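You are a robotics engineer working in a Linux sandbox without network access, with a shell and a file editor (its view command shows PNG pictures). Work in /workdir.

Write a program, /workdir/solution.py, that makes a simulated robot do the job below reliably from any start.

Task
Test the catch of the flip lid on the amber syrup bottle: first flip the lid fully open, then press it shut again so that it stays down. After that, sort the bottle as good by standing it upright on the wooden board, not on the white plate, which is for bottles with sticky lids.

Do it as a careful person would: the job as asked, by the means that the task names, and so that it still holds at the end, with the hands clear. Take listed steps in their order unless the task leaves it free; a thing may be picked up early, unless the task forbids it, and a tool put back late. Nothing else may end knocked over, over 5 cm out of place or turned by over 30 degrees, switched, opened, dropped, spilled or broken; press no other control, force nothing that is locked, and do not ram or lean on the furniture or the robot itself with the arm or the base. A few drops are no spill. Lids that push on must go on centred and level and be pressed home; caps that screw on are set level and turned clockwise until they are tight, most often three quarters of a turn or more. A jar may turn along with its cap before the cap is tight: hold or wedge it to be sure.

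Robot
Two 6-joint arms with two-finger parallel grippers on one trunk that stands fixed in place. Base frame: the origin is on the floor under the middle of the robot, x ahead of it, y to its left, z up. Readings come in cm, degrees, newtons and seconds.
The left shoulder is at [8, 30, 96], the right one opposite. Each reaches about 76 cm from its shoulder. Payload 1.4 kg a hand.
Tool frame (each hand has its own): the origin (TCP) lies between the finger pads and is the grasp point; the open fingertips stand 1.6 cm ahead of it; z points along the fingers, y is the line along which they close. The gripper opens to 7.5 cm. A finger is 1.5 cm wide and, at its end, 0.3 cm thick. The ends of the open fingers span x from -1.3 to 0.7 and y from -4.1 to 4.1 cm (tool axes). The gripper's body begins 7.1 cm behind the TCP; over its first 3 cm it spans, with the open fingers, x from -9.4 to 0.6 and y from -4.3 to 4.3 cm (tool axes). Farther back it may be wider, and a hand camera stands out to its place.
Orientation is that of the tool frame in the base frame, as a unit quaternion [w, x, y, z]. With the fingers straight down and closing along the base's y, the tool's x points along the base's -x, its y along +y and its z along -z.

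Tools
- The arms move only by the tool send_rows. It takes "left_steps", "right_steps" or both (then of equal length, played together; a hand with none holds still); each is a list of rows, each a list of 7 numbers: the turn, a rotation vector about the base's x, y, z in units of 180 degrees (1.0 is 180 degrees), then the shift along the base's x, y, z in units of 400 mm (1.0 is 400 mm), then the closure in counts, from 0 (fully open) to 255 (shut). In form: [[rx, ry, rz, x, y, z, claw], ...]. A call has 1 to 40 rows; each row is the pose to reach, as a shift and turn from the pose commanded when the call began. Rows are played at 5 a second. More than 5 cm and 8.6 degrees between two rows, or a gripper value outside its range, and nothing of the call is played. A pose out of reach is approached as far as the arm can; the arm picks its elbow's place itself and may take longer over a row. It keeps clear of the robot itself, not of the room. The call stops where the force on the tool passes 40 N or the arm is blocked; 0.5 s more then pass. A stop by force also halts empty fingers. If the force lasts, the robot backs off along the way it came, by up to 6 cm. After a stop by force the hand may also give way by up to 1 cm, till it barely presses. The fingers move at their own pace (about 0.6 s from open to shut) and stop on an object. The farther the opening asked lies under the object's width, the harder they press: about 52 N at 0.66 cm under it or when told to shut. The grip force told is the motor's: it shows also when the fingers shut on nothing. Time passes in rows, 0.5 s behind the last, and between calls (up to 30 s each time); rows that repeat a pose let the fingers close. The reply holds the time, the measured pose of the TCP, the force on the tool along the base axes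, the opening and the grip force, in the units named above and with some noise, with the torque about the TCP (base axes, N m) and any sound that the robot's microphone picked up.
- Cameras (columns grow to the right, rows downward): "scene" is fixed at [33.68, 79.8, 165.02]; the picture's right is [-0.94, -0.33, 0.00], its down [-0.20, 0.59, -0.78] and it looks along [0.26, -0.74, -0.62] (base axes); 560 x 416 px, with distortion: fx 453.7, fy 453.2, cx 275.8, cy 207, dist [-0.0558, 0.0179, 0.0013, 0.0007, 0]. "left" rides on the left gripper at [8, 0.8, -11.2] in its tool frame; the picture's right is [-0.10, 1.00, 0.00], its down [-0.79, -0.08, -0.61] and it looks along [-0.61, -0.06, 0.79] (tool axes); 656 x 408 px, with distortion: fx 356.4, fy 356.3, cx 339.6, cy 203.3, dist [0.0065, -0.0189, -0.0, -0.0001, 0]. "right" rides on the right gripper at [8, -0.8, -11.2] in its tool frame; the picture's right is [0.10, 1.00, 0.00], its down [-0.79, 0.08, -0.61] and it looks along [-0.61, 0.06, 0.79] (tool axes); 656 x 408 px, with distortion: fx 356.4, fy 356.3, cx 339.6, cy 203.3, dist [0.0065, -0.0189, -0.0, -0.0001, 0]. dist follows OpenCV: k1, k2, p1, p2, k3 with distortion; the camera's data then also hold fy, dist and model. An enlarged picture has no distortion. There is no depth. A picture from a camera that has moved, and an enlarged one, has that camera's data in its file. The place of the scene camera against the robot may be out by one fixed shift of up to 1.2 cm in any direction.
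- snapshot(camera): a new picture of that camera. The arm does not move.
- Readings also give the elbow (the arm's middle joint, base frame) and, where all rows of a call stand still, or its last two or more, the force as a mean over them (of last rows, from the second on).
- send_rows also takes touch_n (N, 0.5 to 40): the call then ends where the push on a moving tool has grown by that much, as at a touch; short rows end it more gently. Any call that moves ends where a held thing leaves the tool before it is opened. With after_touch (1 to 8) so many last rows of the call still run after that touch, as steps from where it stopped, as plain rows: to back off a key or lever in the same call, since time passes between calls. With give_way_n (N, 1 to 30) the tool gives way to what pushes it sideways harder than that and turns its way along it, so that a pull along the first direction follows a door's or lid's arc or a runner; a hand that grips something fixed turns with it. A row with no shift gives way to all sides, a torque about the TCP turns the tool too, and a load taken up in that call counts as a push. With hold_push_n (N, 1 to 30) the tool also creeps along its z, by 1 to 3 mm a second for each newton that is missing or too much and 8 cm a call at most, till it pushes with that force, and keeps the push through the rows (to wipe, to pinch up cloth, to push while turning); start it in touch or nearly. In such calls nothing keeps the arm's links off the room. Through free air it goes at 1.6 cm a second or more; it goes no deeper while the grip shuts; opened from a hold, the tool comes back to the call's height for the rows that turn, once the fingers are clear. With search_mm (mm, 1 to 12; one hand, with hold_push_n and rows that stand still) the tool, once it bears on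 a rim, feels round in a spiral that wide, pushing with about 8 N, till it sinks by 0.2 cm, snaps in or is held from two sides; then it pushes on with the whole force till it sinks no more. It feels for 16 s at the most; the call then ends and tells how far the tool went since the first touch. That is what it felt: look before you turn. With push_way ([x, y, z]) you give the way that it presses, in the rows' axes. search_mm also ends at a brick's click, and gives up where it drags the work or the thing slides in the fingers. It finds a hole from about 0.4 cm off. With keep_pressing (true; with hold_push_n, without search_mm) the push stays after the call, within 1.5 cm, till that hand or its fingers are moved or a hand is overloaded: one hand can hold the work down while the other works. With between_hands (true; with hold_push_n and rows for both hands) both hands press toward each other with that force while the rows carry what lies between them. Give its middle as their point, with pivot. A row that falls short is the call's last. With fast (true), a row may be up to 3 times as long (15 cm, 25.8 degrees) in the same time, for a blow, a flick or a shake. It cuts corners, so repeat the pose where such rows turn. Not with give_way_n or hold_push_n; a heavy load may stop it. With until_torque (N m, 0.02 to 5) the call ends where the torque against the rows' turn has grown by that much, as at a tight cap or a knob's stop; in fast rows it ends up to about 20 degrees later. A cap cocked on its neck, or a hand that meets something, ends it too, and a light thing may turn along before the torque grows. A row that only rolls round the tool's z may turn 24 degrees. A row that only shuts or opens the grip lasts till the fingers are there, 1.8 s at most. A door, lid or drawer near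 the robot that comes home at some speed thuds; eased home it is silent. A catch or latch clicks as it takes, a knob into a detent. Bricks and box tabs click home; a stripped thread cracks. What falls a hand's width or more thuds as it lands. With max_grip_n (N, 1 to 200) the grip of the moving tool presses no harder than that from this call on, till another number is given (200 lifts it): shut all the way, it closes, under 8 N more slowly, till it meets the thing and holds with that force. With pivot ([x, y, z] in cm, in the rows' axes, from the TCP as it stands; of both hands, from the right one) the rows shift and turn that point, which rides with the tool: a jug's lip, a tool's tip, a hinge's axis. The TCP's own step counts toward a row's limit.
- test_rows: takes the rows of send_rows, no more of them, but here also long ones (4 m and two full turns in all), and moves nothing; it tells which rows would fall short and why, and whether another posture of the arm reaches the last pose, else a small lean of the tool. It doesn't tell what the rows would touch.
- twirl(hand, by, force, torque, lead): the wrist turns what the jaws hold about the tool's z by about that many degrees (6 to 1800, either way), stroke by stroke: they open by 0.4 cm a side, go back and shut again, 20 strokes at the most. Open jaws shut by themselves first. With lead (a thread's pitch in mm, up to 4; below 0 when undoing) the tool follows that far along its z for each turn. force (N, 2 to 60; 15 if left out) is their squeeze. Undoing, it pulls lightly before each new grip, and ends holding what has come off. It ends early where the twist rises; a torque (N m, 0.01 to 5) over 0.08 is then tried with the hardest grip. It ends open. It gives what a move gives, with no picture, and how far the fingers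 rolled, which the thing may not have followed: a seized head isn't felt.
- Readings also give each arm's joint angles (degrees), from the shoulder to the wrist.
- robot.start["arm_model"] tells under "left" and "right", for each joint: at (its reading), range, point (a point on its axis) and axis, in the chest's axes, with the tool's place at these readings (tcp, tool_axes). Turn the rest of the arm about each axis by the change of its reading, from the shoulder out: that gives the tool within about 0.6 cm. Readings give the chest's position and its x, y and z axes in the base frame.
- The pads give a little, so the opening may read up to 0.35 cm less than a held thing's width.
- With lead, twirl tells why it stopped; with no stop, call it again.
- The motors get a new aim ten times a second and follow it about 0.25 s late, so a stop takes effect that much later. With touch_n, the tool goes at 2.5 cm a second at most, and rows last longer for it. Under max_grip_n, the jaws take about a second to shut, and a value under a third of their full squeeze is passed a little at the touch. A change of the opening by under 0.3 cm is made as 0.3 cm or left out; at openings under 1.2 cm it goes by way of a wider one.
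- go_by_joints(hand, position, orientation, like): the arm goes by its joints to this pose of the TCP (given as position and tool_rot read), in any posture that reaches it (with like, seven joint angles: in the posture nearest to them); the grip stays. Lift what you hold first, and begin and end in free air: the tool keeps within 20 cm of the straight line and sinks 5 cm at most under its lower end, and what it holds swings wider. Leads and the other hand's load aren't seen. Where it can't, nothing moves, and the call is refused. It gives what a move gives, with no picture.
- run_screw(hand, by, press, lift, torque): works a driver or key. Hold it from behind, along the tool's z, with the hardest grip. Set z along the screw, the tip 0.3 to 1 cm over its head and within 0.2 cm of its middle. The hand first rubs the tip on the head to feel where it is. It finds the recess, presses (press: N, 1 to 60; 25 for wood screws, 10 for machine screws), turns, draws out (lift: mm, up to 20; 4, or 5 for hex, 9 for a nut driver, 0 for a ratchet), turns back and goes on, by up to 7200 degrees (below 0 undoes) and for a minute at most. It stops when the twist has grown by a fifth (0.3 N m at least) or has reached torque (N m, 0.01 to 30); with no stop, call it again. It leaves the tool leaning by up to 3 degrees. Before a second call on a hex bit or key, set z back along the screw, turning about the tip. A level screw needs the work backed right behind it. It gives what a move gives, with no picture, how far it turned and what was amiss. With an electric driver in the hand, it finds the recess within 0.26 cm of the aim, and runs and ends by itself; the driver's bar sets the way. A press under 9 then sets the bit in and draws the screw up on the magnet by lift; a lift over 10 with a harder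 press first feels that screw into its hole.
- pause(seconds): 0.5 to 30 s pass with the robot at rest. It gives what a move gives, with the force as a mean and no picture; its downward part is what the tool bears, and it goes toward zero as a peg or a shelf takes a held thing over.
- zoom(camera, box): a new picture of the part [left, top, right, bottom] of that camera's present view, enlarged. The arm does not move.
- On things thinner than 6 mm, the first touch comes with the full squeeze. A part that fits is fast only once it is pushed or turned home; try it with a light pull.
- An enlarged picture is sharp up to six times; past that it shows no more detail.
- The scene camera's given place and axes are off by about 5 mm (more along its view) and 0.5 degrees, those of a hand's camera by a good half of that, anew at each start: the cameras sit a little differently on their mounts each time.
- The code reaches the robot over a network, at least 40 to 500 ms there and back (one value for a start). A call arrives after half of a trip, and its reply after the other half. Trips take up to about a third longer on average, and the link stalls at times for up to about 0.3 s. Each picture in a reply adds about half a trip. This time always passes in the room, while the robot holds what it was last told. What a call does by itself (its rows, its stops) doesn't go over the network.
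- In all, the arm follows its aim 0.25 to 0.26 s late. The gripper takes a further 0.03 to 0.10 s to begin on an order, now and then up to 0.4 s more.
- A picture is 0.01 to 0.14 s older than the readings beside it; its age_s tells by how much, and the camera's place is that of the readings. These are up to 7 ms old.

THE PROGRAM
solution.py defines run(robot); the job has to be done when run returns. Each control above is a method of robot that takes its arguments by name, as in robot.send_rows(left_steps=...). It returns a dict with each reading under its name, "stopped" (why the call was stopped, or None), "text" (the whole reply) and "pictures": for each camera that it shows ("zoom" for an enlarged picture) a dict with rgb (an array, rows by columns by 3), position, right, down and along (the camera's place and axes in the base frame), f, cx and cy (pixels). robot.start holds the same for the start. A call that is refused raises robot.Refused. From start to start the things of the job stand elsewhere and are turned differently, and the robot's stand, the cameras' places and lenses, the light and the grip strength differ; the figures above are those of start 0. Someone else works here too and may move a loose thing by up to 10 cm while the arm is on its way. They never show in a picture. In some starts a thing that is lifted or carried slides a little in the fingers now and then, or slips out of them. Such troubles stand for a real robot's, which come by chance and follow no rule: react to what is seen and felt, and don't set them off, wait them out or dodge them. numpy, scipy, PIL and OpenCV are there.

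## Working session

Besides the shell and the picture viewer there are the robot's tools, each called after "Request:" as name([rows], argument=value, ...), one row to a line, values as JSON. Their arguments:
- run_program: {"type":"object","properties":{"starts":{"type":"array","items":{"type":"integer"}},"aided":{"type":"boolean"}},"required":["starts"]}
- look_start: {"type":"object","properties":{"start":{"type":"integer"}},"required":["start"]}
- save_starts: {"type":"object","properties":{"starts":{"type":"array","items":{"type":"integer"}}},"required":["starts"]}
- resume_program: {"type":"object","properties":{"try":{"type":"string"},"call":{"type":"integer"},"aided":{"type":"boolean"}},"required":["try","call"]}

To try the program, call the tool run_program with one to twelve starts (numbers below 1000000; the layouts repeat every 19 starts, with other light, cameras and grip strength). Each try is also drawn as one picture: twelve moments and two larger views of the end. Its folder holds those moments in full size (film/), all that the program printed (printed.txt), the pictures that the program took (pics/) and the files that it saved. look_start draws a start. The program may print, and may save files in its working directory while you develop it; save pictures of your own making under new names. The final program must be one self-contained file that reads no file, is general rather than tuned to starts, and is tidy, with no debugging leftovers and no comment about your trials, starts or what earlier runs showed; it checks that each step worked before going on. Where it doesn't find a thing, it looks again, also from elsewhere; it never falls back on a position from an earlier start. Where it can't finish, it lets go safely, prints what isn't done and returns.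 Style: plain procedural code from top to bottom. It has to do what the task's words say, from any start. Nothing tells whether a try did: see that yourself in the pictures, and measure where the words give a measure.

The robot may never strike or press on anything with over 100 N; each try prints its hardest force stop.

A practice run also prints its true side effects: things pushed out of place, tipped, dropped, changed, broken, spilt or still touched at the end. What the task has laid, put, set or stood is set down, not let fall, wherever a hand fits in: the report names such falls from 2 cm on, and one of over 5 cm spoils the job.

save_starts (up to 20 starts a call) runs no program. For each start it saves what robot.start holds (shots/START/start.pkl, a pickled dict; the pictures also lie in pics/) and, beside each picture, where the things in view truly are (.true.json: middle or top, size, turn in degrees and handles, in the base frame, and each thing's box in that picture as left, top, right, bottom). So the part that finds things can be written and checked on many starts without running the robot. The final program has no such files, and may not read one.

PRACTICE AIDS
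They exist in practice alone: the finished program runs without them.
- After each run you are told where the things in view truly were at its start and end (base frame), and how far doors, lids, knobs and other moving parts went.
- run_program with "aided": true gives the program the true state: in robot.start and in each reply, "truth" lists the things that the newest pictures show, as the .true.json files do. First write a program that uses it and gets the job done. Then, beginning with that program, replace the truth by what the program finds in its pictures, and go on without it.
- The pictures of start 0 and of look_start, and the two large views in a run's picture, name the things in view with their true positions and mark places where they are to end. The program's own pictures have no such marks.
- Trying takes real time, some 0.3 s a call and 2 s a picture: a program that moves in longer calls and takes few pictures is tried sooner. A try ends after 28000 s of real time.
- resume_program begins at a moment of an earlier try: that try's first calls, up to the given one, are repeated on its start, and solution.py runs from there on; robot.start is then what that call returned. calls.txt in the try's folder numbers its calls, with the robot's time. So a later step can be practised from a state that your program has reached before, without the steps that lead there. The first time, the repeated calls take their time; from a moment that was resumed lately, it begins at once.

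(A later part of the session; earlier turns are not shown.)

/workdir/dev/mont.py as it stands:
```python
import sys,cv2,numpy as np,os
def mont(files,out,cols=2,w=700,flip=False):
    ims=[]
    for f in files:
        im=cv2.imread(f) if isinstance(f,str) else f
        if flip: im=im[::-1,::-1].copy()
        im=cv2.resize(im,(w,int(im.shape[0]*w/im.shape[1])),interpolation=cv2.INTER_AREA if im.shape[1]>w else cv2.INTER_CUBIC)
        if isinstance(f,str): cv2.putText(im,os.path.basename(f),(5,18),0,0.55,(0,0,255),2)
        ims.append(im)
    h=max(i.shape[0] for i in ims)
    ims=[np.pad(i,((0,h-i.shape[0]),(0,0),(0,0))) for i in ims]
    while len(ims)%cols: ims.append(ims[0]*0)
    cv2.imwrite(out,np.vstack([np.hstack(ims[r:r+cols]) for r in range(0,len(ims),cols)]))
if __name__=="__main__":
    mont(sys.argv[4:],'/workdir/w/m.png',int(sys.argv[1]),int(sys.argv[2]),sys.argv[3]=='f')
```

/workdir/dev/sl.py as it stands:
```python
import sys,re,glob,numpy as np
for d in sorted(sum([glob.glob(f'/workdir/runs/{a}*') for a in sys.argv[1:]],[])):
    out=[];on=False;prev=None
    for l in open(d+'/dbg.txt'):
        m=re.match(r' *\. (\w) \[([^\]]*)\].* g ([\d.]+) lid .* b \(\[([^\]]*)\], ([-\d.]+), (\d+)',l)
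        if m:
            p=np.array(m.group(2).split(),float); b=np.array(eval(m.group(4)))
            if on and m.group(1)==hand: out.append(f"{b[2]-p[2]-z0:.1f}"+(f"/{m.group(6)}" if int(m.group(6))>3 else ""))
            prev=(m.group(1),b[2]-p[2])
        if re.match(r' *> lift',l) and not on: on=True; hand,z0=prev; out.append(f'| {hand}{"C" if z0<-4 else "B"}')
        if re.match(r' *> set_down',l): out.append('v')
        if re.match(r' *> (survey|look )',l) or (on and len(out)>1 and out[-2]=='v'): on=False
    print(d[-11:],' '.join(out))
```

```bash
cd /workdir/dev && cat ../runs/014_start21/dbg.txt | cut -c1-200 | head -230
```

```text
. l [ 27.    29.94 102.86] lag [0.   0.06 0.14] F [0.3, 0.4, -0.2] g 7.5 lid -0.0 b ([48.8, -16.1, 97.3], -90.0, 0) 
. r [ 27.08 -30.08 102.47] lag [-0.08  0.08  0.53] F [-2.1, 1.2, -4.5] g 7.5 lid -0.0 b ([48.8, -16.1, 97.3], -90.0, 0) 
> survey t=2.6
 . l [ 28.09  30.18 109.86] lag [-0.09 -0.18  0.14] F [0.7, -3.3, -3.4] g 7.5 lid -0.0 b ([48.8, -16.1, 97.3], -90.0, 0) 
 . r [ 28.16 -29.82 109.59] lag [-0.16 -0.18  0.41] F [1.5, -0.3, -0.4] g 7.5 lid -0.0 b ([48.8, -16.1, 97.3], -90.0, 0) 
 picture 0 scene
< survey [ 48.99 -15.08  89.  ] yaw -89 up [0. 0.]  board [55.5 20.5] 132 0.96 plate [ 51.  -38.5] 0 0.38 edge 27.0
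> plan_shift t=5.4
< plan_shift left {'heading': 0, 'pitch': 18, 'height': 9.0, 'short': 0.5, 'width': 4.5} [47. -6. 89.] yaw -78 up [0. 0.]  
> take t=5.4
 . l [ 48.35  -0.19 102.29] lag [ 0.5   0.11 -0.29] F [-13.0, 3.4, -5.5] g 7.5 lid -0.0 b ([48.8, -16.1, 97.3], -90.0, 0) 
 > look t=11.5
  picture 1 left
 < look [ 48.62 -14.86  89.08] yaw -88 up [0. 0.] score 0.76 shown 1.00 edges 0.62 lid 0.00 lean [ 0.98 -0.94  0.  ]
 . l [48.62 -7.24 98.17] lag [-0.3  -0.13  0.21] F [4.4, -0.9, 1.7] g 7.5 lid -0.0 b ([48.8, -16.1, 97.3], -90.0, 0) 
 . l [48.33 -7.25 97.8 ] lag [-0.25 -0.22  0.75] F [4.7, -3.0, 0.8] g 7.5 lid -0.0 b ([48.8, -16.1, 97.3], -90.0, 0) 
 . l [48.23 -7.33 97.81] lag [-0.15 -0.23  1.21] F [-0.4, 0.6, -2.0] g 7.5 lid -0.0 b ([48.8, -16.1, 97.3], -90.0, 0) 
 . l [48.27 -7.33 98.16] lag [-0.12 -0.26  1.31] F [0.1, -0.4, -2.0] g 7.5 lid -0.0 b ([48.8, -16.1, 97.3], -90.0, 0) 
 > look_close t=15.6
  picture 2 left
 < look_close [ 48.34 -15.33  88.67] yaw -90 up [-0.  0.] score 0.77 shown 0.90 edges 0.65 lid 0.00 lean [ 1.66 -0.73 -0.01]
 . l [ 48.22 -14.72  99.25] lag [-0.05 -0.34 -0.49] F [-8.2, 6.6, -0.8] g 7.5 lid -0.0 b ([48.8, -16.1, 97.3], -90.0, 0) 
 . l [ 48.22 -14.81  98.19] lag [ 0.05 -0.34 -0.7 ] F [-10.0, 8.3, -1.3] g 7.5 lid -0.0 b ([48.8, -16.1, 97.3], -90.0, 0) 
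 . l [ 48.28 -14.85  97.59] lag [ 0.08 -0.31 -0.52] F [-2.6, 3.5, 0.2] g 7.5 lid -0.0 b ([48.8, -16.1, 97.3], -90.0, 0) 
 > look_held t=19.7
  picture 3 left
 < look_held [ 0.68  0.43 -0.41] yaw 2 up [ 3.7 -0.8] score 0.72 shown 0.72 edges 0.41 
 . l [ 48.48 -14.92  97.67] lag [-0.12 -0.24 -0.6 ] F [-3.6, 2.9, -0.2] g 4.53 lid -0.0 b ([48.7, -16.1, 97.3], -90.0, 1) 
 > look_held t=21.6
  picture 4 left
 < look_held [ 1.22 -0.07  0.94] yaw -2 up [2.8 1.1] score 0.67 shown 0.64 edges 0.25 
< take [ 48.34 -15.33  88.67] yaw -90 up [-0.  0.] score 0.77 shown 0.90 edges 0.65 lid 0.00 
> lift t=21.6
 . l [ 48.22 -14.95  98.56] lag [ 0.41 -0.66  3.84] F [-2.8, 3.0, -5.1] g 4.53 lid -0.0 b ([48.4, -16.1, 98.0], -90.0, 1) 
 . l [ 48.29 -15.03  98.82] lag [ 0.34 -0.58  3.58] F [-8.0, 5.0, -6.6] g 4.53 lid -0.0 b ([48.4, -16.2, 98.3], -90.0, 1) 
 . l [ 48.32 -15.06  99.24] lag [ 0.31 -0.55  3.16] F [-10.0, 6.1, -5.2] g 4.53 lid -0.0 b ([48.4, -16.3, 98.7], -90.0, 1) 
 . l [ 48.41 -15.06  99.4 ] lag [ 0.22 -0.55  3.  ] F [7.1, -3.0, -3.2] g 4.53 lid -0.0 b ([48.5, -16.3, 98.8], -90.0, 0) 
> carry t=31.3
 . l [ 47.39 -10.65  98.38] lag [ 0.63 -0.33  3.89] F [8.1, -4.7, -3.1] g 4.53 lid -0.0 b ([47.4, -12.0, 97.8], -85.0, 2) 
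 . l [47.05 -5.83 99.39] lag [ 0.46 -0.26  3.55] F [5.9, -4.1, -3.7] g 4.53 lid -0.0 b ([47.1, -7.1, 98.9], -79.0, 2) 
> look_held t=34.0
 picture 5 left
< look_held [0.39 0.03 0.  ] yaw -1 up [-0.6 -0.4] score 0.74 shown 0.65 edges 0.32 
> set_down t=34.0
 . l [46.74 -5.44 97.59] lag [-0.07  0.26 -0.63] F [2.4, -1.3, 2.2] g 4.53 lid -0.0 b ([46.9, -6.7, 97.4], -79.0, 1) 
. l [46.74 -5.44 97.68] lag [0.06 0.07 0.39] F [-1.4, -0.2, -2.3] g 4.53 lid -0.0 b ([46.8, -6.7, 97.4], -79.0, 1) 
. l [46.68 -5.35 97.54] lag [ 0.12 -0.02  0.53] F [0.6, -0.2, -1.7] g 5.21 lid -0.0 b ([46.6, -6.5, 97.3], -79.0, 1) 
. l [46.68 -5.36 97.55] lag [ 0.12 -0.01  0.52] F [-0.8, 0.8, -1.5] g 7.5 lid -0.0 b ([46.7, -6.5, 97.3], -79.0, 0) 
. l [45.65  1.42 98.11] lag [-0.23  0.16  0.42] F [5.6, -2.3, -0.2] g 7.5 lid -0.0 b ([46.7, -6.5, 97.3], -79.0, 0) 
. l [ 44.85   5.64 113.6 ] lag [ 0.07 -0.2  -0.12] F [-5.9, 3.1, -6.7] g 7.5 lid -0.0 b ([46.7, -6.5, 97.3], -79.0, 0) 
> survey t=44.1
 . l [ 28.27  30.07 110.17] lag [-0.27 -0.07 -0.17] F [1.4, -1.0, 3.0] g 7.5 lid -0.0 b ([46.7, -6.5, 97.3], -79.0, 0) 
 picture 6 scene
< survey [46.72 -5.6  89.  ] yaw -79 up [0. 0.]  board [55.5 20.5] 132 0.96 plate [ 51.  -38.5] 0 0.38 edge 27.0
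> take t=46.9
 . l [ 44.1    9.23 102.61] lag [-0.12 -0.08 -0.61] F [3.7, -1.0, 2.6] g 7.5 lid -0.0 b ([46.7, -6.5, 97.3], -79.0, 0) 
 > look t=51.7
  picture 7 left
 < look [46.48 -6.79 89.05] yaw -80 up [0. 0.] score 0.87 shown 1.00 edges 0.73 lid 0.00 lean [ 1.38 -1.57  0.  ]
 . l [45.6   0.87 98.88] lag [-0.48 -0.28 -0.53] F [1.6, 1.0, 3.1] g 7.5 lid -0.0 b ([46.7, -6.5, 97.3], -79.0, 0) 
 . l [45.14  0.6  98.54] lag [-0.4  -0.24 -0.61] F [1.5, -0.3, 1.5] g 7.5 lid -0.0 b ([46.7, -6.5, 97.3], -79.0, 0) 
 > look_close t=54.2
  picture 8 left
 < look_close [46.23 -6.09 88.72] yaw -80 up [-0. -0.] score 0.76 shown 0.86 edges 0.65 lid 0.00 lean [ 1.03 -0.83 -0.  ]
 . l [45.24 -4.42 97.38] lag [ 0.34 -0.32 -0.09] F [-3.4, 3.2, -0.6] g 7.5 lid -0.0 b ([46.7, -6.5, 97.3], -79.0, 0) 
 . l [45.89 -4.57 97.64] lag [ 0.26 -0.25 -0.08] F [-5.9, 3.3, -0.2] g 7.5 lid -0.0 b ([46.7, -6.5, 97.3], -79.0, 0) 
 > look_held t=57.0
  picture 9 left
 < look_held [ 1.72  0.47 -0.21] yaw -0 up [3.6 0.5] score 0.76 shown 0.80 edges 0.41 
 . l [46.05 -4.6  97.72] lag [ 0.1  -0.22 -0.16] F [-1.3, 0.0, 0.4] g 4.5 lid -0.0 b ([46.5, -6.5, 97.3], -79.0, 1) 
 > look_held t=58.9
  picture 10 left
 < look_held [ 1.92 -0.05  0.47] yaw -3 up [1.6 0.2] score 0.69 shown 0.75 edges 0.28 
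< take [46.23 -6.09 88.72] yaw -80 up [-0. -0.] score 0.76 shown 0.86 edges 0.65 lid 0.00 
. l [46.1  -4.58 97.49] lag [-1.17  0.81 -4.38] F [-1.7, 1.3, 6.5] g 4.5 lid -0.0 b ([46.6, -6.5, 97.3], -78.0, 1) 
. r [ 36.12 -10.84 105.53] lag [ 0.02  0.11 -0.31] F [-0.3, -2.6, 4.2] g 7.5 lid -0.0 b ([46.6, -6.5, 97.3], -78.0, 1) 
. r [ 36.18 -10.79 105.26] lag [-0.02  0.15 -0.29] F [-0.4, -0.6, 2.1] g 7.5 lid -0.0 b ([46.6, -6.5, 97.3], -78.0, 1) 
> look_close t=65.3
 picture 11 right
< look_close [45.63 -5.88 90.5 ] yaw -82 up [-0.  0.] score 0.84 shown 0.86 edges 0.56 lid 0.00 lean [2.5  4.75 0.  ]
. r [ 39.51  -8.24 106.88] lag [ 0.18  0.19 -0.13] F [-0.5, -2.7, 0.7] g 7.5 lid -0.0 b ([46.6, -6.5, 97.3], -78.0, 1) 
> look_close t=66.7
 picture 12 right
< look_close [45.45 -5.98 90.28] yaw -80 up [-0. -0.] score 0.86 shown 0.81 edges 0.54 lid 0.00 lean [ 1.47  6.6  -0.08]
> pop_lid t=66.7
 . r [ 39.63  -8.2  106.64] lag [0.06 0.15 0.11] F [-2.2, -0.3, -0.8] g 0.0 lid -0.0 b ([46.6, -6.5, 97.3], -78.0, 1) 
 . r [ 41.12  -7.16 105.77] lag [0.05 0.18 0.11] F [-1.8, -0.9, -2.7] g 0.0 lid -0.0 b ([46.6, -6.5, 97.3], -78.0, 1) 
 . r [ 41.14  -7.03 105.98] lag [0.05 0.12 0.2 ] F [-4.9, -3.1, 0.9] g 0.0 lid -0.0 b ([46.6, -6.5, 97.3], -78.0, 1) 
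 . r [ 41.14  -7.07 106.02] lag [0.05 0.13 0.28] F [-0.4, -0.7, 0.2] g 0.0 lid -0.0 b ([46.6, -6.5, 97.3], -78.0, 1) 
 . r [ 41.98  -7.12 106.  ] lag [ 0.93 -0.24  0.33] F [-6.2, -2.0, 1.0] g 0.0 lid -0.0 b ([46.7, -6.5, 97.3], -78.0, 0) 
 . l [46.25 -4.51 97.47] lag [-1.32  0.74 -4.36] F [-1.5, 0.9, 6.5] g 4.5 lid 0.1 b ([46.7, -6.4, 97.3], -77.0, 0) 
 . r [ 42.05  -7.09 107.09] lag [ 0.71 -0.36  3.38] F [-4.4, -1.4, -5.1] g 0.0 lid 0.1 b ([46.7, -6.4, 97.3], -77.0, 0) 
 . l [46.25 -4.49 97.51] lag [-1.32  0.72 -4.4 ] F [2.0, -1.2, 5.9] g 4.5 lid 0.1 b ([46.7, -6.4, 97.3], -77.0, 0) 
 . r [ 42.04  -7.04 107.11] lag [ 0.72 -0.41  3.36] F [-3.3, -2.2, -4.9] g 0.0 lid 0.1 b ([46.7, -6.4, 97.3], -77.0, 0) 
 . l [46.28 -4.53 97.48] lag [-1.35  0.76 -4.37] F [-0.6, 1.3, 6.8] g 4.5 lid 0.1 b ([46.8, -6.5, 97.3], -77.0, 0) 
 . r [ 42.1   -7.09 107.11] lag [ 0.66 -0.36  3.36] F [-2.9, 0.1, -3.5] g 0.0 lid 0.1 b ([46.8, -6.5, 97.3], -77.0, 0) 
 . l [46.31 -4.52 97.48] lag [-1.38  0.75 -4.37] F [-3.1, 1.0, 5.5] g 4.5 lid 0.1 b ([46.8, -6.4, 97.3], -77.0, 0) 
 . r [ 42.15  -6.97 107.17] lag [ 0.61 -0.48  3.3 ] F [-3.4, -2.2, -9.8] g 0.0 lid 0.1 b ([46.8, -6.4, 97.3], -77.0, 0) 
 . l [46.4  -4.54 97.47] lag [-1.47  0.77 -4.36] F [-3.9, 2.0, 5.8] g 4.5 lid 0.1 b ([46.9, -6.5, 97.3], -77.0, 1) 
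 . r [ 42.19  -6.91 107.16] lag [ 0.57 -0.54  3.31] F [-2.7, -3.0, -4.5] g 0.0 lid 0.1 b ([46.9, -6.5, 97.3], -77.0, 1) 
 . l [46.38 -4.54 97.47] lag [-1.45  0.77 -4.36] F [-1.2, 1.5, 5.0] g 4.5 lid 0.1 b ([46.9, -6.5, 97.3], -77.0, 1) 
 . r [ 42.24  -7.07 107.15] lag [ 0.52 -0.38  3.32] F [-3.4, 0.2, -6.4] g 0.0 lid 0.1 b ([46.9, -6.5, 97.3], -77.0, 1) 
 . l [46.27 -4.58 97.45] lag [-1.34  0.81 -4.34] F [-1.6, 1.4, 5.0] g 4.5 lid 100.6 b ([46.8, -6.5, 97.3], -78.0, 0) 
 . r [ 42.63  -7.41 111.01] lag [ 0.13 -0.04 -0.54] F [-5.1, -1.0, -0.3] g 0.0 lid 100.6 b ([46.8, -6.5, 97.3], -78.0, 0) 
 . l [46.27 -4.58 97.45] lag [-1.34  0.81 -4.34] F [-2.5, 2.3, 6.7] g 4.5 lid 100.6 b ([46.8, -6.5, 97.3], -78.0, 0) 
 . r [ 39.55  -8.64 110.5 ] lag [ 0.04 -0.17  0.59] F [-0.1, 1.0, -1.7] g 0.0 lid 100.6 b ([46.8, -6.5, 97.3], -78.0, 0) 
. r [ 39.51  -8.59 110.65] lag [ 0.08 -0.22  0.44] F [0.2, 0.5, -2.4] g 7.47 lid 100.6 b ([46.8, -6.5, 97.3], -78.0, 0) 
. r [ 39.5   -8.43 107.37] lag [ 0.08  0.2  -0.42] F [-0.7, -1.0, 2.5] g 7.47 lid 100.6 b ([46.8, -6.5, 97.3], -78.0, 0) 
. r [ 39.64  -8.31 106.71] lag [-0.03  0.14 -0.23] F [0.9, -1.2, -0.5] g 7.47 lid 100.6 b ([46.8, -6.5, 97.3], -78.0, 0) 
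> look_close t=98.4
 picture 13 right
< look_close [45.63 -5.98 90.29] yaw -79 up [0. 0.] score 0.80 shown 0.84 edges 0.49 lid 150.00 lean [ 1.54  6.48 -0.08]
> swing_open t=98.4
 . r [ 39.61  -8.27 106.7 ] lag [ 0.    0.1  -0.22] F [0.2, -0.2, 0.8] g 0.0 lid 100.6 b ([46.8, -6.5, 97.3], -78.0, 0) 
 . r [ 41.32  -7.5  107.76] lag [-0.    0.01  0.55] F [-1.1, -1.9, -4.7] g 0.0 lid 100.6 b ([46.8, -6.5, 97.3], -78.0, 0) 
 . r [ 41.11  -7.72 108.47] lag [0.14 0.08 0.51] F [1.7, -0.5, -2.0] g 0.0 lid 100.6 b ([46.8, -6.5, 97.3], -78.0, 0) 
 . r [ 41.24  -7.73 108.67] lag [0.12 0.13 0.43] F [0.3, -0.5, -3.3] g 0.0 lid 100.6 b ([46.8, -6.5, 97.3], -78.0, 0) 
 . r [ 48.87  -5.96 109.62] lag [ 0.34 -0.12 -0.02] F [-5.9, -1.0, -1.1] g 0.0 lid 150.0 b ([46.8, -6.5, 97.3], -78.0, 0) 
 . r [ 48.82  -6.02 109.48] lag [ 0.2  -0.19 -1.82] F [-1.6, 0.2, 2.1] g 0.0 lid 150.0 b ([46.8, -6.5, 97.3], -78.0, 0) 
 . r [ 46.16 -12.91 112.16] lag [-0.17 -0.21 -0.1 ] F [5.1, 1.9, 0.3] g 0.0 lid 150.0 b ([46.8, -6.5, 97.3], -78.0, 0) 
. r [ 46.15 -12.9  112.04] lag [-0.16 -0.22  0.02] F [4.2, 0.9, -0.3] g 7.5 lid 150.0 b ([46.8, -6.5, 97.3], -78.0, 0) 
. r [ 43.74 -13.27 109.31] lag [-0.05 -0.17 -0.53] F [-0.9, 1.0, 2.4] g 7.5 lid 150.0 b ([46.8, -6.5, 97.3], -78.0, 0) 
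. r [ 43.66 -13.52 108.31] lag [-0.11 -0.12 -0.35] F [2.3, 0.9, 0.5] g 7.5 lid 150.0 b ([46.8, -6.5, 97.3], -78.0, 0) 
> look_close t=116.3
 picture 14 right
< look_close [45.7  -6.21 89.47] yaw -77 up [-0.  0.] score 0.89 shown 0.85 edges 0.52 lid 144.00 lean [ 1.83  6.91 -0.07]
> swing_shut t=116.3
 . r [ 43.66 -13.53 108.29] lag [-0.11 -0.11 -0.33] F [0.4, 0.0, 1.6] g 0.0 lid 150.0 b ([46.8, -6.5, 97.3], -78.0, 0) 
 . r [ 49.27 -12.33 104.89] lag [ 0.35  0.29 -0.47] F [-8.0, -0.3, -0.5] g 0.0 lid 150.0 b ([46.8, -6.5, 97.3], -78.0, 0) 
 . r [ 49.61 -11.96 104.7 ] lag [ 0.31  0.24 -0.4 ] F [-4.8, 0.1, -1.1] g 0.0 lid 150.0 b ([46.8, -6.5, 97.3], -78.0, 0) 
 . r [ 45.83  -6.96 108.25] lag [-0.4   0.06  0.15] F [3.5, 0.5, 0.5] g 0.0 lid 5.5 b ([46.8, -6.5, 97.3], -78.0, 0) 
> press_shut t=128.0
 . r [ 45.82  -6.95 108.24] lag [-0.39  0.05  0.16] F [3.8, -0.3, 1.5] g 0.0 lid 5.5 b ([46.8, -6.5, 97.3], -78.0, 0) 
 . r [ 45.07  -6.93 108.71] lag [-0.42  0.23 -0.26] F [7.9, 0.2, 1.4] g 0.0 lid 5.5 b ([46.8, -6.5, 97.3], -78.0, 0) 
 . r [ 44.51  -6.81 108.74] lag [-0.41  0.12 -0.15] F [6.9, 0.1, -0.5] g 0.0 lid 5.5 b ([46.8, -6.5, 97.3], -78.0, 0) 
 . r [ 44.31  -6.88 108.55] lag [-0.4   0.09 -3.47] F [1.2, 0.8, 6.5] g 0.0 lid 5.0 b ([46.7, -6.5, 97.3], -78.0, 1) 
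 . r [ 44.29  -6.88 108.56] lag [-0.38  0.09 -3.48] F [0.7, -0.9, 4.8] g 0.0 lid 5.0 b ([46.7, -6.5, 97.3], -78.0, 1) 
 . r [ 44.3   -6.86 108.55] lag [-0.39  0.07 -3.47] F [-0.3, -0.7, 4.3] g 0.0 lid 5.0 b ([46.7, -6.5, 97.3], -78.0, 1) 
 . r [ 44.34  -6.95 108.52] lag [-0.43  0.16 -3.44] F [0.4, 0.6, 4.4] g 0.0 lid 5.0 b ([46.7, -6.6, 97.3], -78.0, 1) 
 . r [ 44.26  -6.89 108.51] lag [-0.35  0.1  -3.43] F [-1.2, -0.7, 3.7] g 0.0 lid 4.9 b ([46.7, -6.6, 97.3], -78.0, 1) 
 . r [ 44.24  -7.   108.23] lag [-0.33  0.21 -3.15] F [-2.3, -0.3, 2.0] g 0.0 lid -0.0 b ([46.7, -6.6, 97.3], -78.0, 1) ['heard: click']
 . r [ 39.96 -10.34 108.62] lag [0.01 0.04 0.19] F [2.2, 1.8, -1.4] g 0.0 lid -0.0 b ([46.7, -6.6, 97.3], -78.0, 1) 
. r [ 39.96 -10.33 108.78] lag [0.01 0.03 0.03] F [2.6, 1.1, 0.6] g 7.5 lid -0.0 b ([46.7, -6.6, 97.3], -78.0, 1) 
. r [ 39.41  -8.97 106.03] lag [ 0.24  0.28 -0.36] F [0.2, -0.6, 5.0] g 7.5 lid -0.0 b ([46.7, -6.6, 97.3], -78.0, 1) 
. r [ 39.62  -8.9  105.5 ] lag [0.44 0.25 0.11] F [-4.0, -1.7, 1.4] g 7.5 lid -0.0 b ([46.7, -6.6, 97.3], -78.0, 1) 
. r [ 39.85  -8.86 105.9 ] lag [0.45 0.2  0.09] F [-2.1, -1.3, 0.4] g 7.5 lid -0.0 b ([46.7, -6.6, 97.3], -78.0, 1) 
> look_close t=152.4
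 picture 15 right
< look_close [45.67 -6.1  90.17] yaw -75 up [ 0. -0.] score 0.78 shown 0.86 edges 0.49 lid 0.00 lean [ 1.83  6.23 -0.06]
. r [ 36.36 -11.35 106.86] lag [ 0.05 -0.01 -0.17] F [3.6, 2.1, -1.1] g 7.5 lid -0.0 b ([46.7, -6.6, 97.3], -78.0, 1) 
. r [ 27.86 -30.16 109.79] lag [0.14 0.16 0.21] F [-2.7, -0.8, -4.9] g 7.5 lid -0.0 b ([46.7, -6.6, 97.3], -78.0, 1) 
. l [46.25 -4.7  97.66] lag [ 0.17 -0.25 -0.35] F [-4.9, 3.2, 1.4] g 4.5 lid -0.0 b ([46.7, -6.6, 97.3], -78.0, 0) 
. l [46.26 -4.65 97.69] lag [ 0.16 -0.3  -0.38] F [0.5, -1.0, -0.3] g 5.21 lid -0.0 b ([46.8, -6.5, 97.3], -78.0, 0) 
. l [46.29 -4.64 97.68] lag [ 0.13 -0.31 -0.37] F [0.2, -0.5, -0.1] g 7.5 lid -0.0 b ([46.8, -6.5, 97.3], -78.0, 0) 
. l [45.37  1.81 97.81] lag [-0.19  0.12  0.22] F [6.1, -2.3, -0.4] g 7.5 lid -0.0 b ([46.8, -6.5, 97.3], -78.0, 0) 
. l [ 44.74   5.59 112.91] lag [ 0.07 -0.15 -0.06] F [-5.1, 4.0, -5.8] g 7.5 lid -0.0 b ([46.8, -6.5, 97.3], -78.0, 0) 
> survey t=164.6
 . l [ 28.13  29.78 110.14] lag [-0.13  0.22 -0.14] F [1.4, -2.0, 3.2] g 7.5 lid -0.0 b ([46.8, -6.5, 97.3], -78.0, 0) 
 picture 16 scene
< survey [46.89 -5.63 89.  ] yaw -78 up [0. 0.]  board [55.5 20.5] 132 0.96 plate [ 51.  -38.5] 0 0.36 edge 27.0
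> take t=167.1
 . l [ 43.87   9.07 102.65] lag [-0.03 -0.01 -0.65] F [-3.6, 0.9, 0.3] g 7.5 lid -0.0 b ([46.8, -6.5, 97.3], -78.0, 0) 
 > look t=171.6
  picture 17 left
 < look [46.62 -6.93 89.22] yaw -79 up [0. 0.] score 0.87 shown 1.00 edges 0.71 lid 0.00 lean [ 0.77 -1.82  0.  ]
 . l [45.6   0.71 99.17] lag [-0.4  -0.28 -0.65] F [3.2, -0.8, 1.7] g 7.5 lid -0.0 b ([46.8, -6.5, 97.3], -78.0, 0) 
 . l [45.21  0.47 98.65] lag [-0.34 -0.26 -0.65] F [0.9, 0.3, 1.9] g 7.5 lid -0.0 b ([46.8, -6.5, 97.3], -78.0, 0) 
 > look_close t=174.2
  picture 18 left
 < look_close [46.35 -6.18 88.8 ] yaw -80 up [-0. -0.] score 0.76 shown 0.86 edges 0.65 lid 0.00 lean [ 0.57 -1.1  -0.  ]
 . l [45.72 -5.54 97.35] lag [ 0.21 -0.37 -0.07] F [-4.3, 2.8, -0.6] g 7.5 lid -0.0 b ([46.8, -6.5, 97.3], -78.0, 0) 
 . l [46.31 -5.8  98.  ] lag [ 0.05 -0.22 -0.36] F [2.0, -0.2, -0.4] g 7.5 lid -0.0 b ([46.8, -6.5, 97.3], -78.0, 0) 
 > look_held t=177.2
  picture 19 left
 < look_held [ 0.7   0.33 -0.18] yaw -2 up [4.6 0.8] score 0.74 shown 0.80 edges 0.46 
 . l [46.4  -5.82 98.01] lag [-0.04 -0.2  -0.37] F [-2.0, 2.1, 1.8] g 4.5 lid -0.0 b ([46.7, -6.6, 97.3], -78.0, 1) 
 > look_held t=179.3
  picture 20 left
 < look_held [ 1.35 -0.18  0.99] yaw -5 up [6.  0.7] score 0.69 shown 0.68 edges 0.25 
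< take [46.35 -6.18 88.8 ] yaw -80 up [-0. -0.] score 0.76 shown 0.86 edges 0.65 lid 0.00 
> lift t=179.3
 . l [ 46.48  -5.91 101.54] lag [ 0.28 -0.58  3.35] F [-2.2, 0.7, -4.9] g 4.5 lid -0.0 b ([46.7, -6.7, 100.7], -78.0, 1) 
 . l [ 46.36  -5.85 101.44] lag [ 0.4  -0.64  3.45] F [-4.6, 1.8, -5.8] g 4.5 lid -0.0 b ([46.5, -6.6, 100.6], -78.0, 1) 
 . l [ 46.4   -5.99 101.93] lag [ 0.36 -0.5   2.96] F [-4.1, 1.4, -5.4] g 4.5 lid -0.0 b ([46.6, -6.8, 101.1], -78.0, 1) 
> place_on_board t=186.9
< place_on_board [55.5 20.5 91. ] yaw -11 up [0. 0.]  
> carry t=186.9
 . l [ 48.35   0.49 101.45] lag [ 0.81 -0.4   3.66] F [7.2, -3.5, -3.5] g 4.5 lid -0.0 b ([48.5, -0.3, 100.7], -62.0, 2) 
 . l [ 50.91   7.26 102.03] lag [ 0.66 -0.34  3.72] F [1.7, -1.8, -2.7] g 4.5 lid -0.0 b ([51.0, 6.7, 101.4], -45.0, 2) 
 . l [ 52.85  13.64 102.37] lag [0.88 0.04 3.7 ] F [3.5, -0.9, -2.7] g 4.5 lid -0.0 b ([53.0, 13.2, 101.8], -27.0, 2) 
 . l [ 54.78  20.47 102.06] lag [1.18 0.09 4.07] F [0.0, 0.4, -3.4] g 4.5 lid -0.0 b ([54.8, 20.2, 100.9], -11.0, 2) 
> watch_board t=193.1
 . r [ 28.91  -6.52 114.1 ] lag [ 0.16  0.11 -0.1 ] F [-1.8, -4.1, -6.7] g 7.5 lid -0.0 b ([54.8, 20.2, 100.9], -11.0, 2) 
 picture 21 right
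 picture 22 scene
> look_held t=195.3
 picture 23 left
< look_held [ 0.67  0.09 -0.49] yaw 0 up [-4.2 -1.7] score 0.82 shown 0.65 edges 0.35 
> set_down t=195.3
 . l [ 54.84  20.75 100.47] lag [-0.27  0.16 -1.44] F [-6.6, 0.0, 0.2] g 4.5 lid -0.0 b ([54.9, 20.4, 99.6], -10.0, 1) 
. l [ 54.86  20.8  100.59] lag [0.1  0.16 0.37] F [-3.8, -1.5, 0.2] g 4.5 lid -0.0 b ([54.9, 20.5, 99.6], -11.0, 2) 
. l [ 54.81  20.73 100.59] lag [0.15 0.23 0.37] F [-1.0, -0.5, -0.1] g 5.21 lid -0.0 b ([54.7, 20.5, 99.5], -11.0, 0) 
. l [ 54.81  20.74 100.59] lag [0.15 0.22 0.37] F [-0.6, 0.1, 0.4] g 7.5 lid -0.0 b ([54.7, 20.5, 99.5], -11.0, 0) 
. l [ 48.36  22.21 101.7 ] lag [-0.3   0.1  -0.12] F [4.6, -1.5, 0.2] g 7.5 lid -0.0 b ([54.7, 20.5, 99.5], -11.0, 0) 
. l [ 40.92  23.49 103.86] lag [-0.04  0.05  0.63] F [-2.9, 0.3, -3.7] g 7.5 lid -0.0 b ([54.7, 20.5, 99.5], -11.0, 0) 
> look t=206.1
 picture 24 left
< look [54.81 20.   91.12] yaw -12 up [0. 0.] score 0.82 shown 1.00 edges 0.71 lid 0.00 lean [ 0.64 -2.9   0.01]
. l [ 37.17  24.52 113.35] lag [-0.07 -0.09  0.14] F [-3.1, -0.1, -4.6] g 7.5 lid -0.0 b ([54.7, 20.5, 99.5], -11.0, 0) 
. l [ 28.33  30.11 110.13] lag [-0.33 -0.11 -0.13] F [1.6, -2.3, 2.1] g 7.5 lid -0.0 b ([54.7, 20.5, 99.5], -11.0, 0) 
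> watch_board t=209.1
 . r [ 28.94  -6.47 114.09] lag [ 0.11  0.08 -0.09] F [-0.1, -1.1, 0.2] g 7.5 lid -0.0 b ([54.7, 20.5, 99.5], -11.0, 0) 
 picture 25 right
< watch_board board [55. 18.] 136 0.81 
. r [ 28.   -30.07 110.01] lag [ 0.    0.07 -0.01] F [2.6, 2.3, 2.8] g 7.5 lid -0.0 b ([54.7, 20.5, 99.5], -11.0, 0) 
The lid was flipped open and pressed shut, and the bottle stands on the board.
```

```bash
cd /workdir/dev && cat h1.py l1.py st1.py lib.py; python sl.py 013 014; grep -n "left the" -B12 -A12 ../runs/014_start36/dbg.txt | cut -c1-220 | head -70
```

```text
exec(open('/workdir/dev/lib.py').read())
import glob,re
def levelled(pic, fit, foot):
    pic = turned(pic, swing(fit["R"][:, 2], UP), fit["p"])
    return dict(pic, position=pic["position"] + foot - fit["p"])
for d in sorted(glob.glob('../runs/01[2-9]*')):
    s=int(d.split('start')[1]); st,T=load(s%19); L=pickle.load(open(d+'/log.pkl','rb'))
    B=np.array(T['cutting board']['centre'][:2]); P=np.array(T['side plate']['centre'][:2]) if 'side plate' in T else np.zeros(2)
    lines=open(d+('/dbg.txt' if s!=8 else '/printed.txt')).read().split('\n'); truth={}
    for l in lines:
        m=re.search(r'b \(\[([^\]]*)\], ([-\d.]+), (\d+)',l)
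        if m: cur=np.array(eval(m.group(1)))-[0,0,8.3],float(m.group(2))
        m=re.search(r'picture (\d+)',l)
        if m: truth[int(m.group(1))]=cur
    n=0
    for i,e in enumerate(L):
        if e['camera']=='scene' or e['who'] not in ('survey','board_beside'): continue
        n+=1
        if n>7 and e['who']=='survey': continue
        pic=prepare(e['pic']); tp,ty=truth[i]
        if e['who']=='survey': fit=search_bottle(pic,0.0,standing(pic['position'],89.5,4,1.5))
        else: fit=fit_bottle(pic,*e['guess'],0.0,(7,1.1,0.5,0.2),near({'p':e['guess'][0],'R':e['guess'][1]},3.0,4.0))
        if not fit: print(s,i,'nofit'); continue
        lean=swing(fit['R'][:,2],UP); q=pic['position']+lean@(fit['p']-pic['position'])
        v=top_view(levelled(pic,fit,np.r_[q[:2],89] if e['who']=='survey' else tp))
        b,p=find_flat(v,'board'),find_flat(v,'plate')
        print(s,i,e['who'][:6],e['camera'],'sc %.2f ed %.2f sh %.2f'%(fit['score'],fit['edges'],fit['shown']),'bottle err',q-tp,'board',b and (b['xy']-B,round(b['shown'],2),round(wrap(2*(b['yaw']-T['cutting board']['yaw']))/2)),'plate',p and p['xy']-P)
exec(open('/workdir/dev/lib.py').read())
from mont import mont
D=pickle.load(open('/workdir/w/lid.pkl','rb'))
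ims=[];seen=set()
for e in D:
    pic=prepare(e['pic']); f=e['fit']; a=lid_angle(pic,f['p'],f['R']); t=e['truth']['angle']
    view=round(bearing(f['R'].T@(f['p']-pic['position'])))
    key=(e['run'],view>100,round(t/10))
    if key in seen: continue
    seen.add(key)
    if abs(a-t)>12 or (view>100 and len(ims)%3==0):
        c=project(pic,f['p']+f['R']@[0,1,18]).astype(int)
        cut=lambda im: np.rot90(im[max(c[1]-70,0):c[1]+70,c[0]-60:c[0]+60],1 if pic['right'][2]>0 else 3)
        im=np.vstack([cut(pic['rgb'][:,:,::-1]),np.dstack([cut((pic['evidence']*127+128).astype(np.uint8))]*3)]).copy()
        cv2.putText(im,f"{e['run'][9:]} v{view} {t:.0f}>{a:.0f}",(2,12),0,0.4,(0,0,255),1); ims.append(im)
print(len(ims)); mont(ims[:18],'../w/m.png',9,175)
import sys,re,glob,numpy as np
np.set_printoptions(precision=1,suppress=True,linewidth=200)
for d in sorted(sum([glob.glob(f'/workdir/runs/{a}*') for a in sys.argv[1:]],[])):
    L=open(d+'/dbg.txt').read().split('\n')
    for i,l in enumerate(L):
        if l.startswith('< take') and any(x.startswith('< look_close') for x in L[i:i+12]):
            j=max(k for k in range(i) if L[k].startswith('> take'))
            out=[]
            for x in L[j:i]:
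                m=re.search(r'< (look\w*) \[([^\]]*)\] yaw (-?\d+)(?: up \[([^\]]*)\])?.*?(?:lean \[([^\]]*)\])?$',x.rstrip())
                if not m: continue
                p=np.array(m.group(2).split(),float)
                if m.group(5):
                    y=np.radians(float(m.group(3))); w=np.array(m.group(5).split(),float)
                    out.append(f"{m.group(1)[4:]} z {p[2]:.1f} pitch {-np.sin(y)*w[0]+np.cos(y)*w[1]:5.1f} roll {np.cos(y)*w[0]+np.sin(y)*w[1]:5.1f}")
                else: out.append(f"held {p} {np.array(m.group(4).split(),float)}")
            print(d[-11:],' | '.join(out))
import os,pickle,json,types
os.chdir('/workdir/dev')
exec(open('p0_head.py').read()+open('p1_bottle.py').read()+open('p1b_flat.py').read()+open('p2_arm.py').read()+open('p3_task.py').read())
np.set_printoptions(precision=2, suppress=True, linewidth=200)
def load(s):
    st=pickle.load(open(f'../shots/{s}/start.pkl','rb'))
    things={}
    for c in ('left','right','scene'):
        for t in json.load(open(f'../shots/{s}/pics/000_{c}.true.json'))['things']: things[t['name']]=t
    return st,things
def fakejob(st): return {"robot":types.SimpleNamespace(start=st)}
/013_start0 | rB -0.3 -0.3 -0.4 -0.9/5 v -0.8 | lB -0.1 -0.1 -0.1 -0.1 -0.2/4 v -0.1/4 | lB -0.2 -0.1 0.0 0.1 0.2 0.2 v 0.4
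/013_start1 | lB -0.3 -0.3 -0.3 -0.7/4 -0.8/6 -0.4/6 v -0.2/6 | rB -0.1 -0.0 0.0 0.0 -0.4/5 v -0.3/4 | lC -0.3 0.0 v 0.1 | lC -0.3 0.0 v 0.1 | lC -0.3 -0.0 0.4/5 v 0.6/6 | lB -0.4 -0.3 -0.2 -0.3 -0.4 -0.3/4 -0.3/4 -0.3/5 -0.4/5 -0.4/5 v -0.1/5
013_start11 | lB -0.4 -0.4 -0.4 -0.4 v -0.1 | lB -0.3 -0.3 -0.1 -0.0 0.2 0.3 0.5 v 0.6
013_start14 
/013_start3 | rC -0.1 -0.2 -0.1 v 0.1 | lB -0.2 -0.2 -0.2 -0.1 -0.1 -0.2 -0.2/4 v 0.1
/013_start6 | lC -0.2 -0.3 -0.3 0.1 v 0.2 | lB -0.2 -0.2 -1.0 -1.0 -1.1/4 -1.1/4 v -0.8
/013_start7 | rC -0.2 -0.3 -0.2 -0.2 -0.1 0.1 v 0.2 | rB -2.7/4 -2.6 -2.4 -2.0 v -1.9 | lB -2.5 -2.6 v -2.2 | lB -0.2 -0.3 -0.8 -0.9 -1.4/5 -1.5/5 -1.4/5 v -1.1
/013_start9 | lB -0.3 -0.2 -0.2 0.0 0.0/4 v 0.2/4 | lB -0.2 -0.1 -0.1 -0.0 0.0 0.0 v 0.2
/014_start1 | lB -0.2 -0.1 -0.2 -0.6/4 -0.5/5 0.0/6 v 0.1/7 | rB -0.1 0.1 0.0/4 -0.5/6 v -0.4/6 | rC 0.0 0.2 v 0.3 | lB -0.2 -0.2 -0.3 -0.3/4 -0.2/6 -0.2/7 -0.3/8 -0.3/8 v -0.1/7
014_start14 
014_start21 | lB -0.2 -0.1 -0.2 -0.2 -0.2 -0.1 v 0.2 | lB -0.1 -0.1 -0.1 -0.0 0.1 0.1 -0.4 v -0.2
014_start23 | rB -0.1 -0.3 -0.2 -0.2 v -0.0 | rC -0.1 -0.1 -0.3 v -0.1 | lB -0.2 -0.1 -0.1 -0.1 -0.0 0.1 0.0/4 -0.0 v 0.2/4
014_start24 | rC -0.2 -0.2 -0.4 -0.5 v -0.1 | lB -0.1 -0.1 -0.0 -1.2 -1.0 -1.4 v -1.1
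014_start29 | lB -0.2 -0.3 -0.2/4 v 0.0/4 | lB -0.1 -0.0 -0.2 -0.2 -0.3 -0.3 -0.2 v 0.0
014_start31 | rC -0.2 -0.2 -0.3 -0.4 -0.3 v 0.1 | lB -0.1 -0.1 -0.1 -0.1 0.0 0.1 0.2 0.2/4 v 0.4/4
014_start32 | rB -0.2 -0.2 -0.2 -0.2 0.3 v 0.4 | lB -0.1 -0.1 -0.2 0.3 v 0.4 | lB -0.3 -0.3 -0.4 -0.4 -0.4 -0.4/4 v -0.2
014_start34 
014_start35 | lB -0.1 -0.2 -0.2 -0.0 v 0.1 | lB -0.1 -0.2 -0.1 -0.1 -0.0 -0.4 -0.4 -0.5 v -0.7
014_start36 | lB -0.2 -0.2 -0.2 -0.3 -0.6 v -0.3 | rB -0.1 -0.1 -0.1 0.0 0.2 v 0.4 | lC -0.3 -5.9 v -4.7 | lC -7.0 v -5.8 | lC -0.3 -0.3 -0.1 -0.1 v 0.0 | lB -0.2 -0.1 -0.2 -0.1 -0.0 0.0 0.0 v 0.3
014_start37 | lB -0.3 -0.3 -0.3 -0.4 -0.1 v 0.1 | lB -0.3 -0.3 -0.2 -0.2 -0.2 -0.1 -0.2 -0.2 v 0.1
111- . l [ 46.45 -14.11 105.78] lag [ 0.19 -0.13 -0.36] F [-4.1, 4.3, -1.9] g 7.49 lid -0.0 b ([45.3, -13.7, 97.3], -116.0, 0) 
112- . l [ 46.49 -14.25 105.89] lag [ 0.19 -0.17 -0.3 ] F [-4.3, 4.2, -2.2] g 7.49 lid -0.0 b ([45.3, -13.7, 97.3], -116.0, 0) 
113- > look_held t=101.3
114-  picture 18 left
115- < look_held [-0.09 -0.88 -0.51] yaw 3 up [ 0.3 -1.8] score 0.70 shown 0.43 edges 0.54 
116- . l [ 46.45 -14.29 105.88] lag [ 0.23 -0.13 -0.29] F [-4.0, 3.5, -0.2] g 3.58 lid 0.0 b ([45.4, -13.6, 97.3], -117.0, 1) 
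117- > look_held t=104.0
118-  picture 19 left
119- < look_held [-0.4  -0.51 -0.35] yaw 1 up [-1.7 -0.2] score 0.69 shown 0.41 edges 0.32 
120-< take [ 46.49 -14.33  90.19] yaw -121 up [ 0. -0.] score 0.78 shown 0.46 edges 0.53 lid 0.00 
121-> lift t=104.0
122- . l [ 46.64 -14.51 107.43] lag [ 0.26 -0.14  4.76] F [3.9, -4.0, -2.3] g 3.58 lid 0.0 b ([45.4, -13.8, 98.6], -117.0, 1) 
123: . l [ 47.06 -14.78 111.75] lag [0. 0. 0.] F [0.1, 1.2, -2.3] g 1.39 lid -0.0 b ([45.9, -14.3, 97.3], -117.0, 1) ['stopped in row 7 (left hand): the held thing left the tool; the commanded pose is now the measured on
124:Trying again: stopped in row 7 (left hand): the held thing left the tool; the commanded pose is now the measured one
125-> back_off t=110.0
126- > set_down t=110.0
127-  . l [ 47.04 -14.84 110.6 ] lag [ 0.13  0.06 -1.2 ] F [-0.1, 1.0, 2.0] g 0.0 lid -0.0 b ([45.9, -14.2, 97.3], -117.0, 1) 
128- . l [ 47.03 -14.82 110.5 ] lag [ 0.2  -0.11 -0.3 ] F [-3.7, 3.1, -1.4] g 0.0 lid -0.0 b ([45.9, -14.2, 97.3], -117.0, 1) 
129- . l [ 46.96 -14.88 110.55] lag [ 0.27 -0.05 -0.35] F [0.2, 0.6, -0.1] g 0.79 lid -0.0 b ([45.8, -14.1, 97.3], -117.0, 0) 
130- . l [ 46.97 -14.88 110.55] lag [ 0.26 -0.05 -0.35] F [0.1, 0.1, -0.4] g 7.49 lid -0.0 b ([45.8, -14.1, 97.3], -117.0, 0) 
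131- . l [ 42.44 -10.2  110.27] lag [-0.22  0.2   0.38] F [4.1, -4.2, 0.9] g 7.49 lid -0.0 b ([45.8, -14.1, 97.3], -117.0, 0) 
132- . l [ 36.72  -4.09 112.83] lag [ 0.24 -0.19 -0.23] F [-4.8, 4.8, -6.7] g 7.49 lid -0.0 b ([45.8, -14.1, 97.3], -117.0, 0) 
133- . l [ 28.34  30.16 109.79] lag [-0.34 -0.16  0.21] F [-1.9, -0.5, -3.6] g 7.49 lid -0.0 b ([45.8, -14.1, 97.3], -117.0, 0) 
134-> survey t=125.7
135- picture 20 scene
136- picture 21 left
--
149- < look_close [ 46.89 -14.74  90.16] yaw -121 up [ 0. -0.] score 0.79 shown 0.46 edges 0.53 lid 0.00 lean [-1.1  -0.11 -0.01]
150- . l [ 46.75 -14.5  105.7 ] lag [ 0.23 -0.21 -0.33] F [-6.6, 7.1, -1.6] g 7.49 lid -0.0 b ([45.8, -14.1, 97.3], -117.0, 0) 
151- . l [ 46.92 -14.76 105.86] lag [ 0.17 -0.14 -0.29] F [-3.7, 3.5, -1.3] g 7.49 lid -0.0 b ([45.8, -14.1, 97.3], -117.0, 0) 
152- > look_held t=139.0
153-  picture 24 left
154- < look_held [-0.18 -0.93 -0.47] yaw 2 up [ 0.2 -2.4] score 0.72 shown 0.44 edges 0.54 
155- . l [ 46.92 -14.76 105.83] lag [ 0.17 -0.14 -0.26] F [-1.7, 1.4, 1.0] g 3.58 lid 0.0 b ([45.8, -14.1, 97.3], -117.0, 1) 
156- > look_held t=141.5
157-  picture 25 left
158- < look_held [-0.34 -0.61 -0.27] yaw -1 up [-1.3 -2. ] score 0.71 shown 0.43 edges 0.33 
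159-< take [ 46.89 -14.74  90.16] yaw -121 up [ 0. -0.] score 0.79 shown 0.46 edges 0.53 lid 0.00 
160-> lift t=141.5
161: . l [ 47.35 -15.2  112.79] lag [0. 0. 0.] F [-0.3, 0.5, -1.5] g 0.43 lid -0.0 b ([45.5, -14.0, 97.3], -116.0, 0) ['stopped in row 11 (left hand): the held thing left the tool; the commanded pose is now the measured 
162:Trying again: stopped in row 11 (left hand): the held thing left the tool; the commanded pose is now the measured one
163-> back_off t=145.1
164- > set_down t=145.1
165-  . l [ 47.5  -15.43 111.61] lag [ 0.01  0.12 -1.18] F [0.5, -0.3, 2.7] g 0.0 lid -0.0 b ([45.5, -14.0, 97.3], -116.0, 0) 
166- . l [ 47.67 -15.47 111.37] lag [ 0.04 -0.12 -0.14] F [0.1, -0.4, 0.6] g 0.0 lid -0.0 b ([45.5, -14.0, 97.3], -116.0, 0) 
167- . l [ 47.64 -15.5  111.37] lag [ 0.07 -0.09 -0.14] F [-2.3, 3.3, -0.9] g 0.79 lid -0.0 b ([45.5, -14.0, 97.3], -116.0, 0) 
168- . l [ 47.65 -15.5  111.37] lag [ 0.06 -0.09 -0.14] F [-2.5, 3.1, -0.9] g 7.46 lid -0.0 b ([45.5, -14.0, 97.3], -116.0, 0) 
169- . l [ 43.15 -10.87 111.09] lag [-0.17  0.24  0.4 ] F [3.2, -3.9, 1.3] g 7.46 lid -0.0 b ([45.5, -14.0, 97.3], -116.0, 0) 
170- . l [ 37.24  -4.12 112.67] lag [-0.17 -0.15 -0.05] F [-6.0, 4.7, -7.2] g 7.46 lid -0.0 b ([45.5, -14.0, 97.3], -116.0, 0) 
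171- . l [ 28.23  30.3  110.07] lag [-0.23 -0.3  -0.07] F [1.2, -0.9, 2.1] g 7.46 lid -0.0 b ([45.5, -14.0, 97.3], -116.0, 0) 
172-> survey t=160.2
173- picture 26 scene
174- picture 27 left
```

```bash
cd /workdir/dev && python st1.py 014 | cut -c1-260
```

```text
/014_start1  z 89.5 pitch   1.2 roll  -0.1 | _close z 90.1 pitch   1.1 roll   1.8 | held [ 1.8 -0.3 -0.2] [ 3.3 -0.3] | held [ 1.9 -0.1  0.2] [2.8 0.5]
014_start21  z 89.0 pitch   1.1 roll   1.8 | _close z 88.7 pitch   0.9 roll   1.0 | held [ 1.7  0.5 -0.2] [3.6 0.5] | held [ 1.9 -0.1  0.5] [1.6 0.2]
014_start23  z 89.1 pitch  -2.2 roll   2.3 | _close z 89.1 pitch  -1.1 roll   3.2 | held [ 1.8 -0.  -0.1] [3.5 0.4] | held [ 1.3  0.  -0. ] [0.7 0.3]
014_start24  z 89.5 pitch  -2.9 roll  -2.3 | _close z 89.4 pitch  -2.2 roll  -1.8 | held [ 1.9  0.  -0.3] [4.3 0.1] | held [ 2.3 -0.2  0.3] [-0.3  2. ]
014_start24  z 89.0 pitch  -2.2 roll  -2.6 | _close z 88.8 pitch   0.7 roll  -1.6 | held [1.6 0.  0.2] [-1.4  0.5] | held [ 2.1 -0.2  0.6] [-0.2  1.5]
014_start29  z 90.2 pitch   0.4 roll  -3.6 | _close z 91.2 pitch  -4.2 roll  -2.9 | held [ 1.9  0.6 -0.4] [7.3 0.6] | held [ 1.1 -0.2 -0.2] [-1.3 -2.1]
014_start29  z 90.3 pitch   0.5 roll  -3.5 | _close z 89.7 pitch  -0.4 roll  -3.9 | held [1.4 0.2 0.2] [-1.7 -0.2] | held [ 1.6 -0.   0.3] [-0.2  0.8]
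014_start31  z 89.0 pitch  -1.7 roll   1.6 | _close z 90.2 pitch  -3.2 roll   4.0 | _close z 90.8 pitch  -5.8 roll   4.3 | held [ 1.2  0.1 -0.7] [ 0.4 -0. ] | held [ 1.  -0.3 -0.1] [-4.7 -0.2]
014_start31  z 89.2 pitch  -2.1 roll   1.5 | _close z 89.8 pitch  -4.1 roll   3.7 | held [ 1.8 -0.2 -0.3] [ 7.3 -0. ] | held [ 1.3 -0.4 -0.1] [ 1.7 -0.9]
014_start32  z 89.3 pitch  -1.5 roll  -0.2 | _close z 89.5 pitch  -0.1 roll   1.3 | held [ 1.9 -0.2  0.2] [4.  0.6] | held [1.3 0.1 0.2] [0.3 0.8]
014_start35  z 89.4 pitch  -1.4 roll  -2.4 | _close z 89.4 pitch  -0.8 roll  -2.5 | held [ 1.3  0.3 -0. ] [ 0.8 -0.4] | held [ 2.2 -0.1  0.5] [-0.4  1.1]
014_start36  z 89.7 pitch  -1.4 roll  -2.4 | _close z 89.8 pitch  -0.4 roll  -2.2 | held [ 1.7  0.1 -0.4] [4.4 0.2] | held [ 1.3  0.  -0. ] [0.4 0.1]
014_start37  z 89.8 pitch   0.3 roll   0.3 | _close z 90.0 pitch   0.4 roll   0.5 | held [ 2.4 -0.1 -0. ] [5.3 2.3] | held [1.7 0.1 0. ] [0.3 0.6]
```

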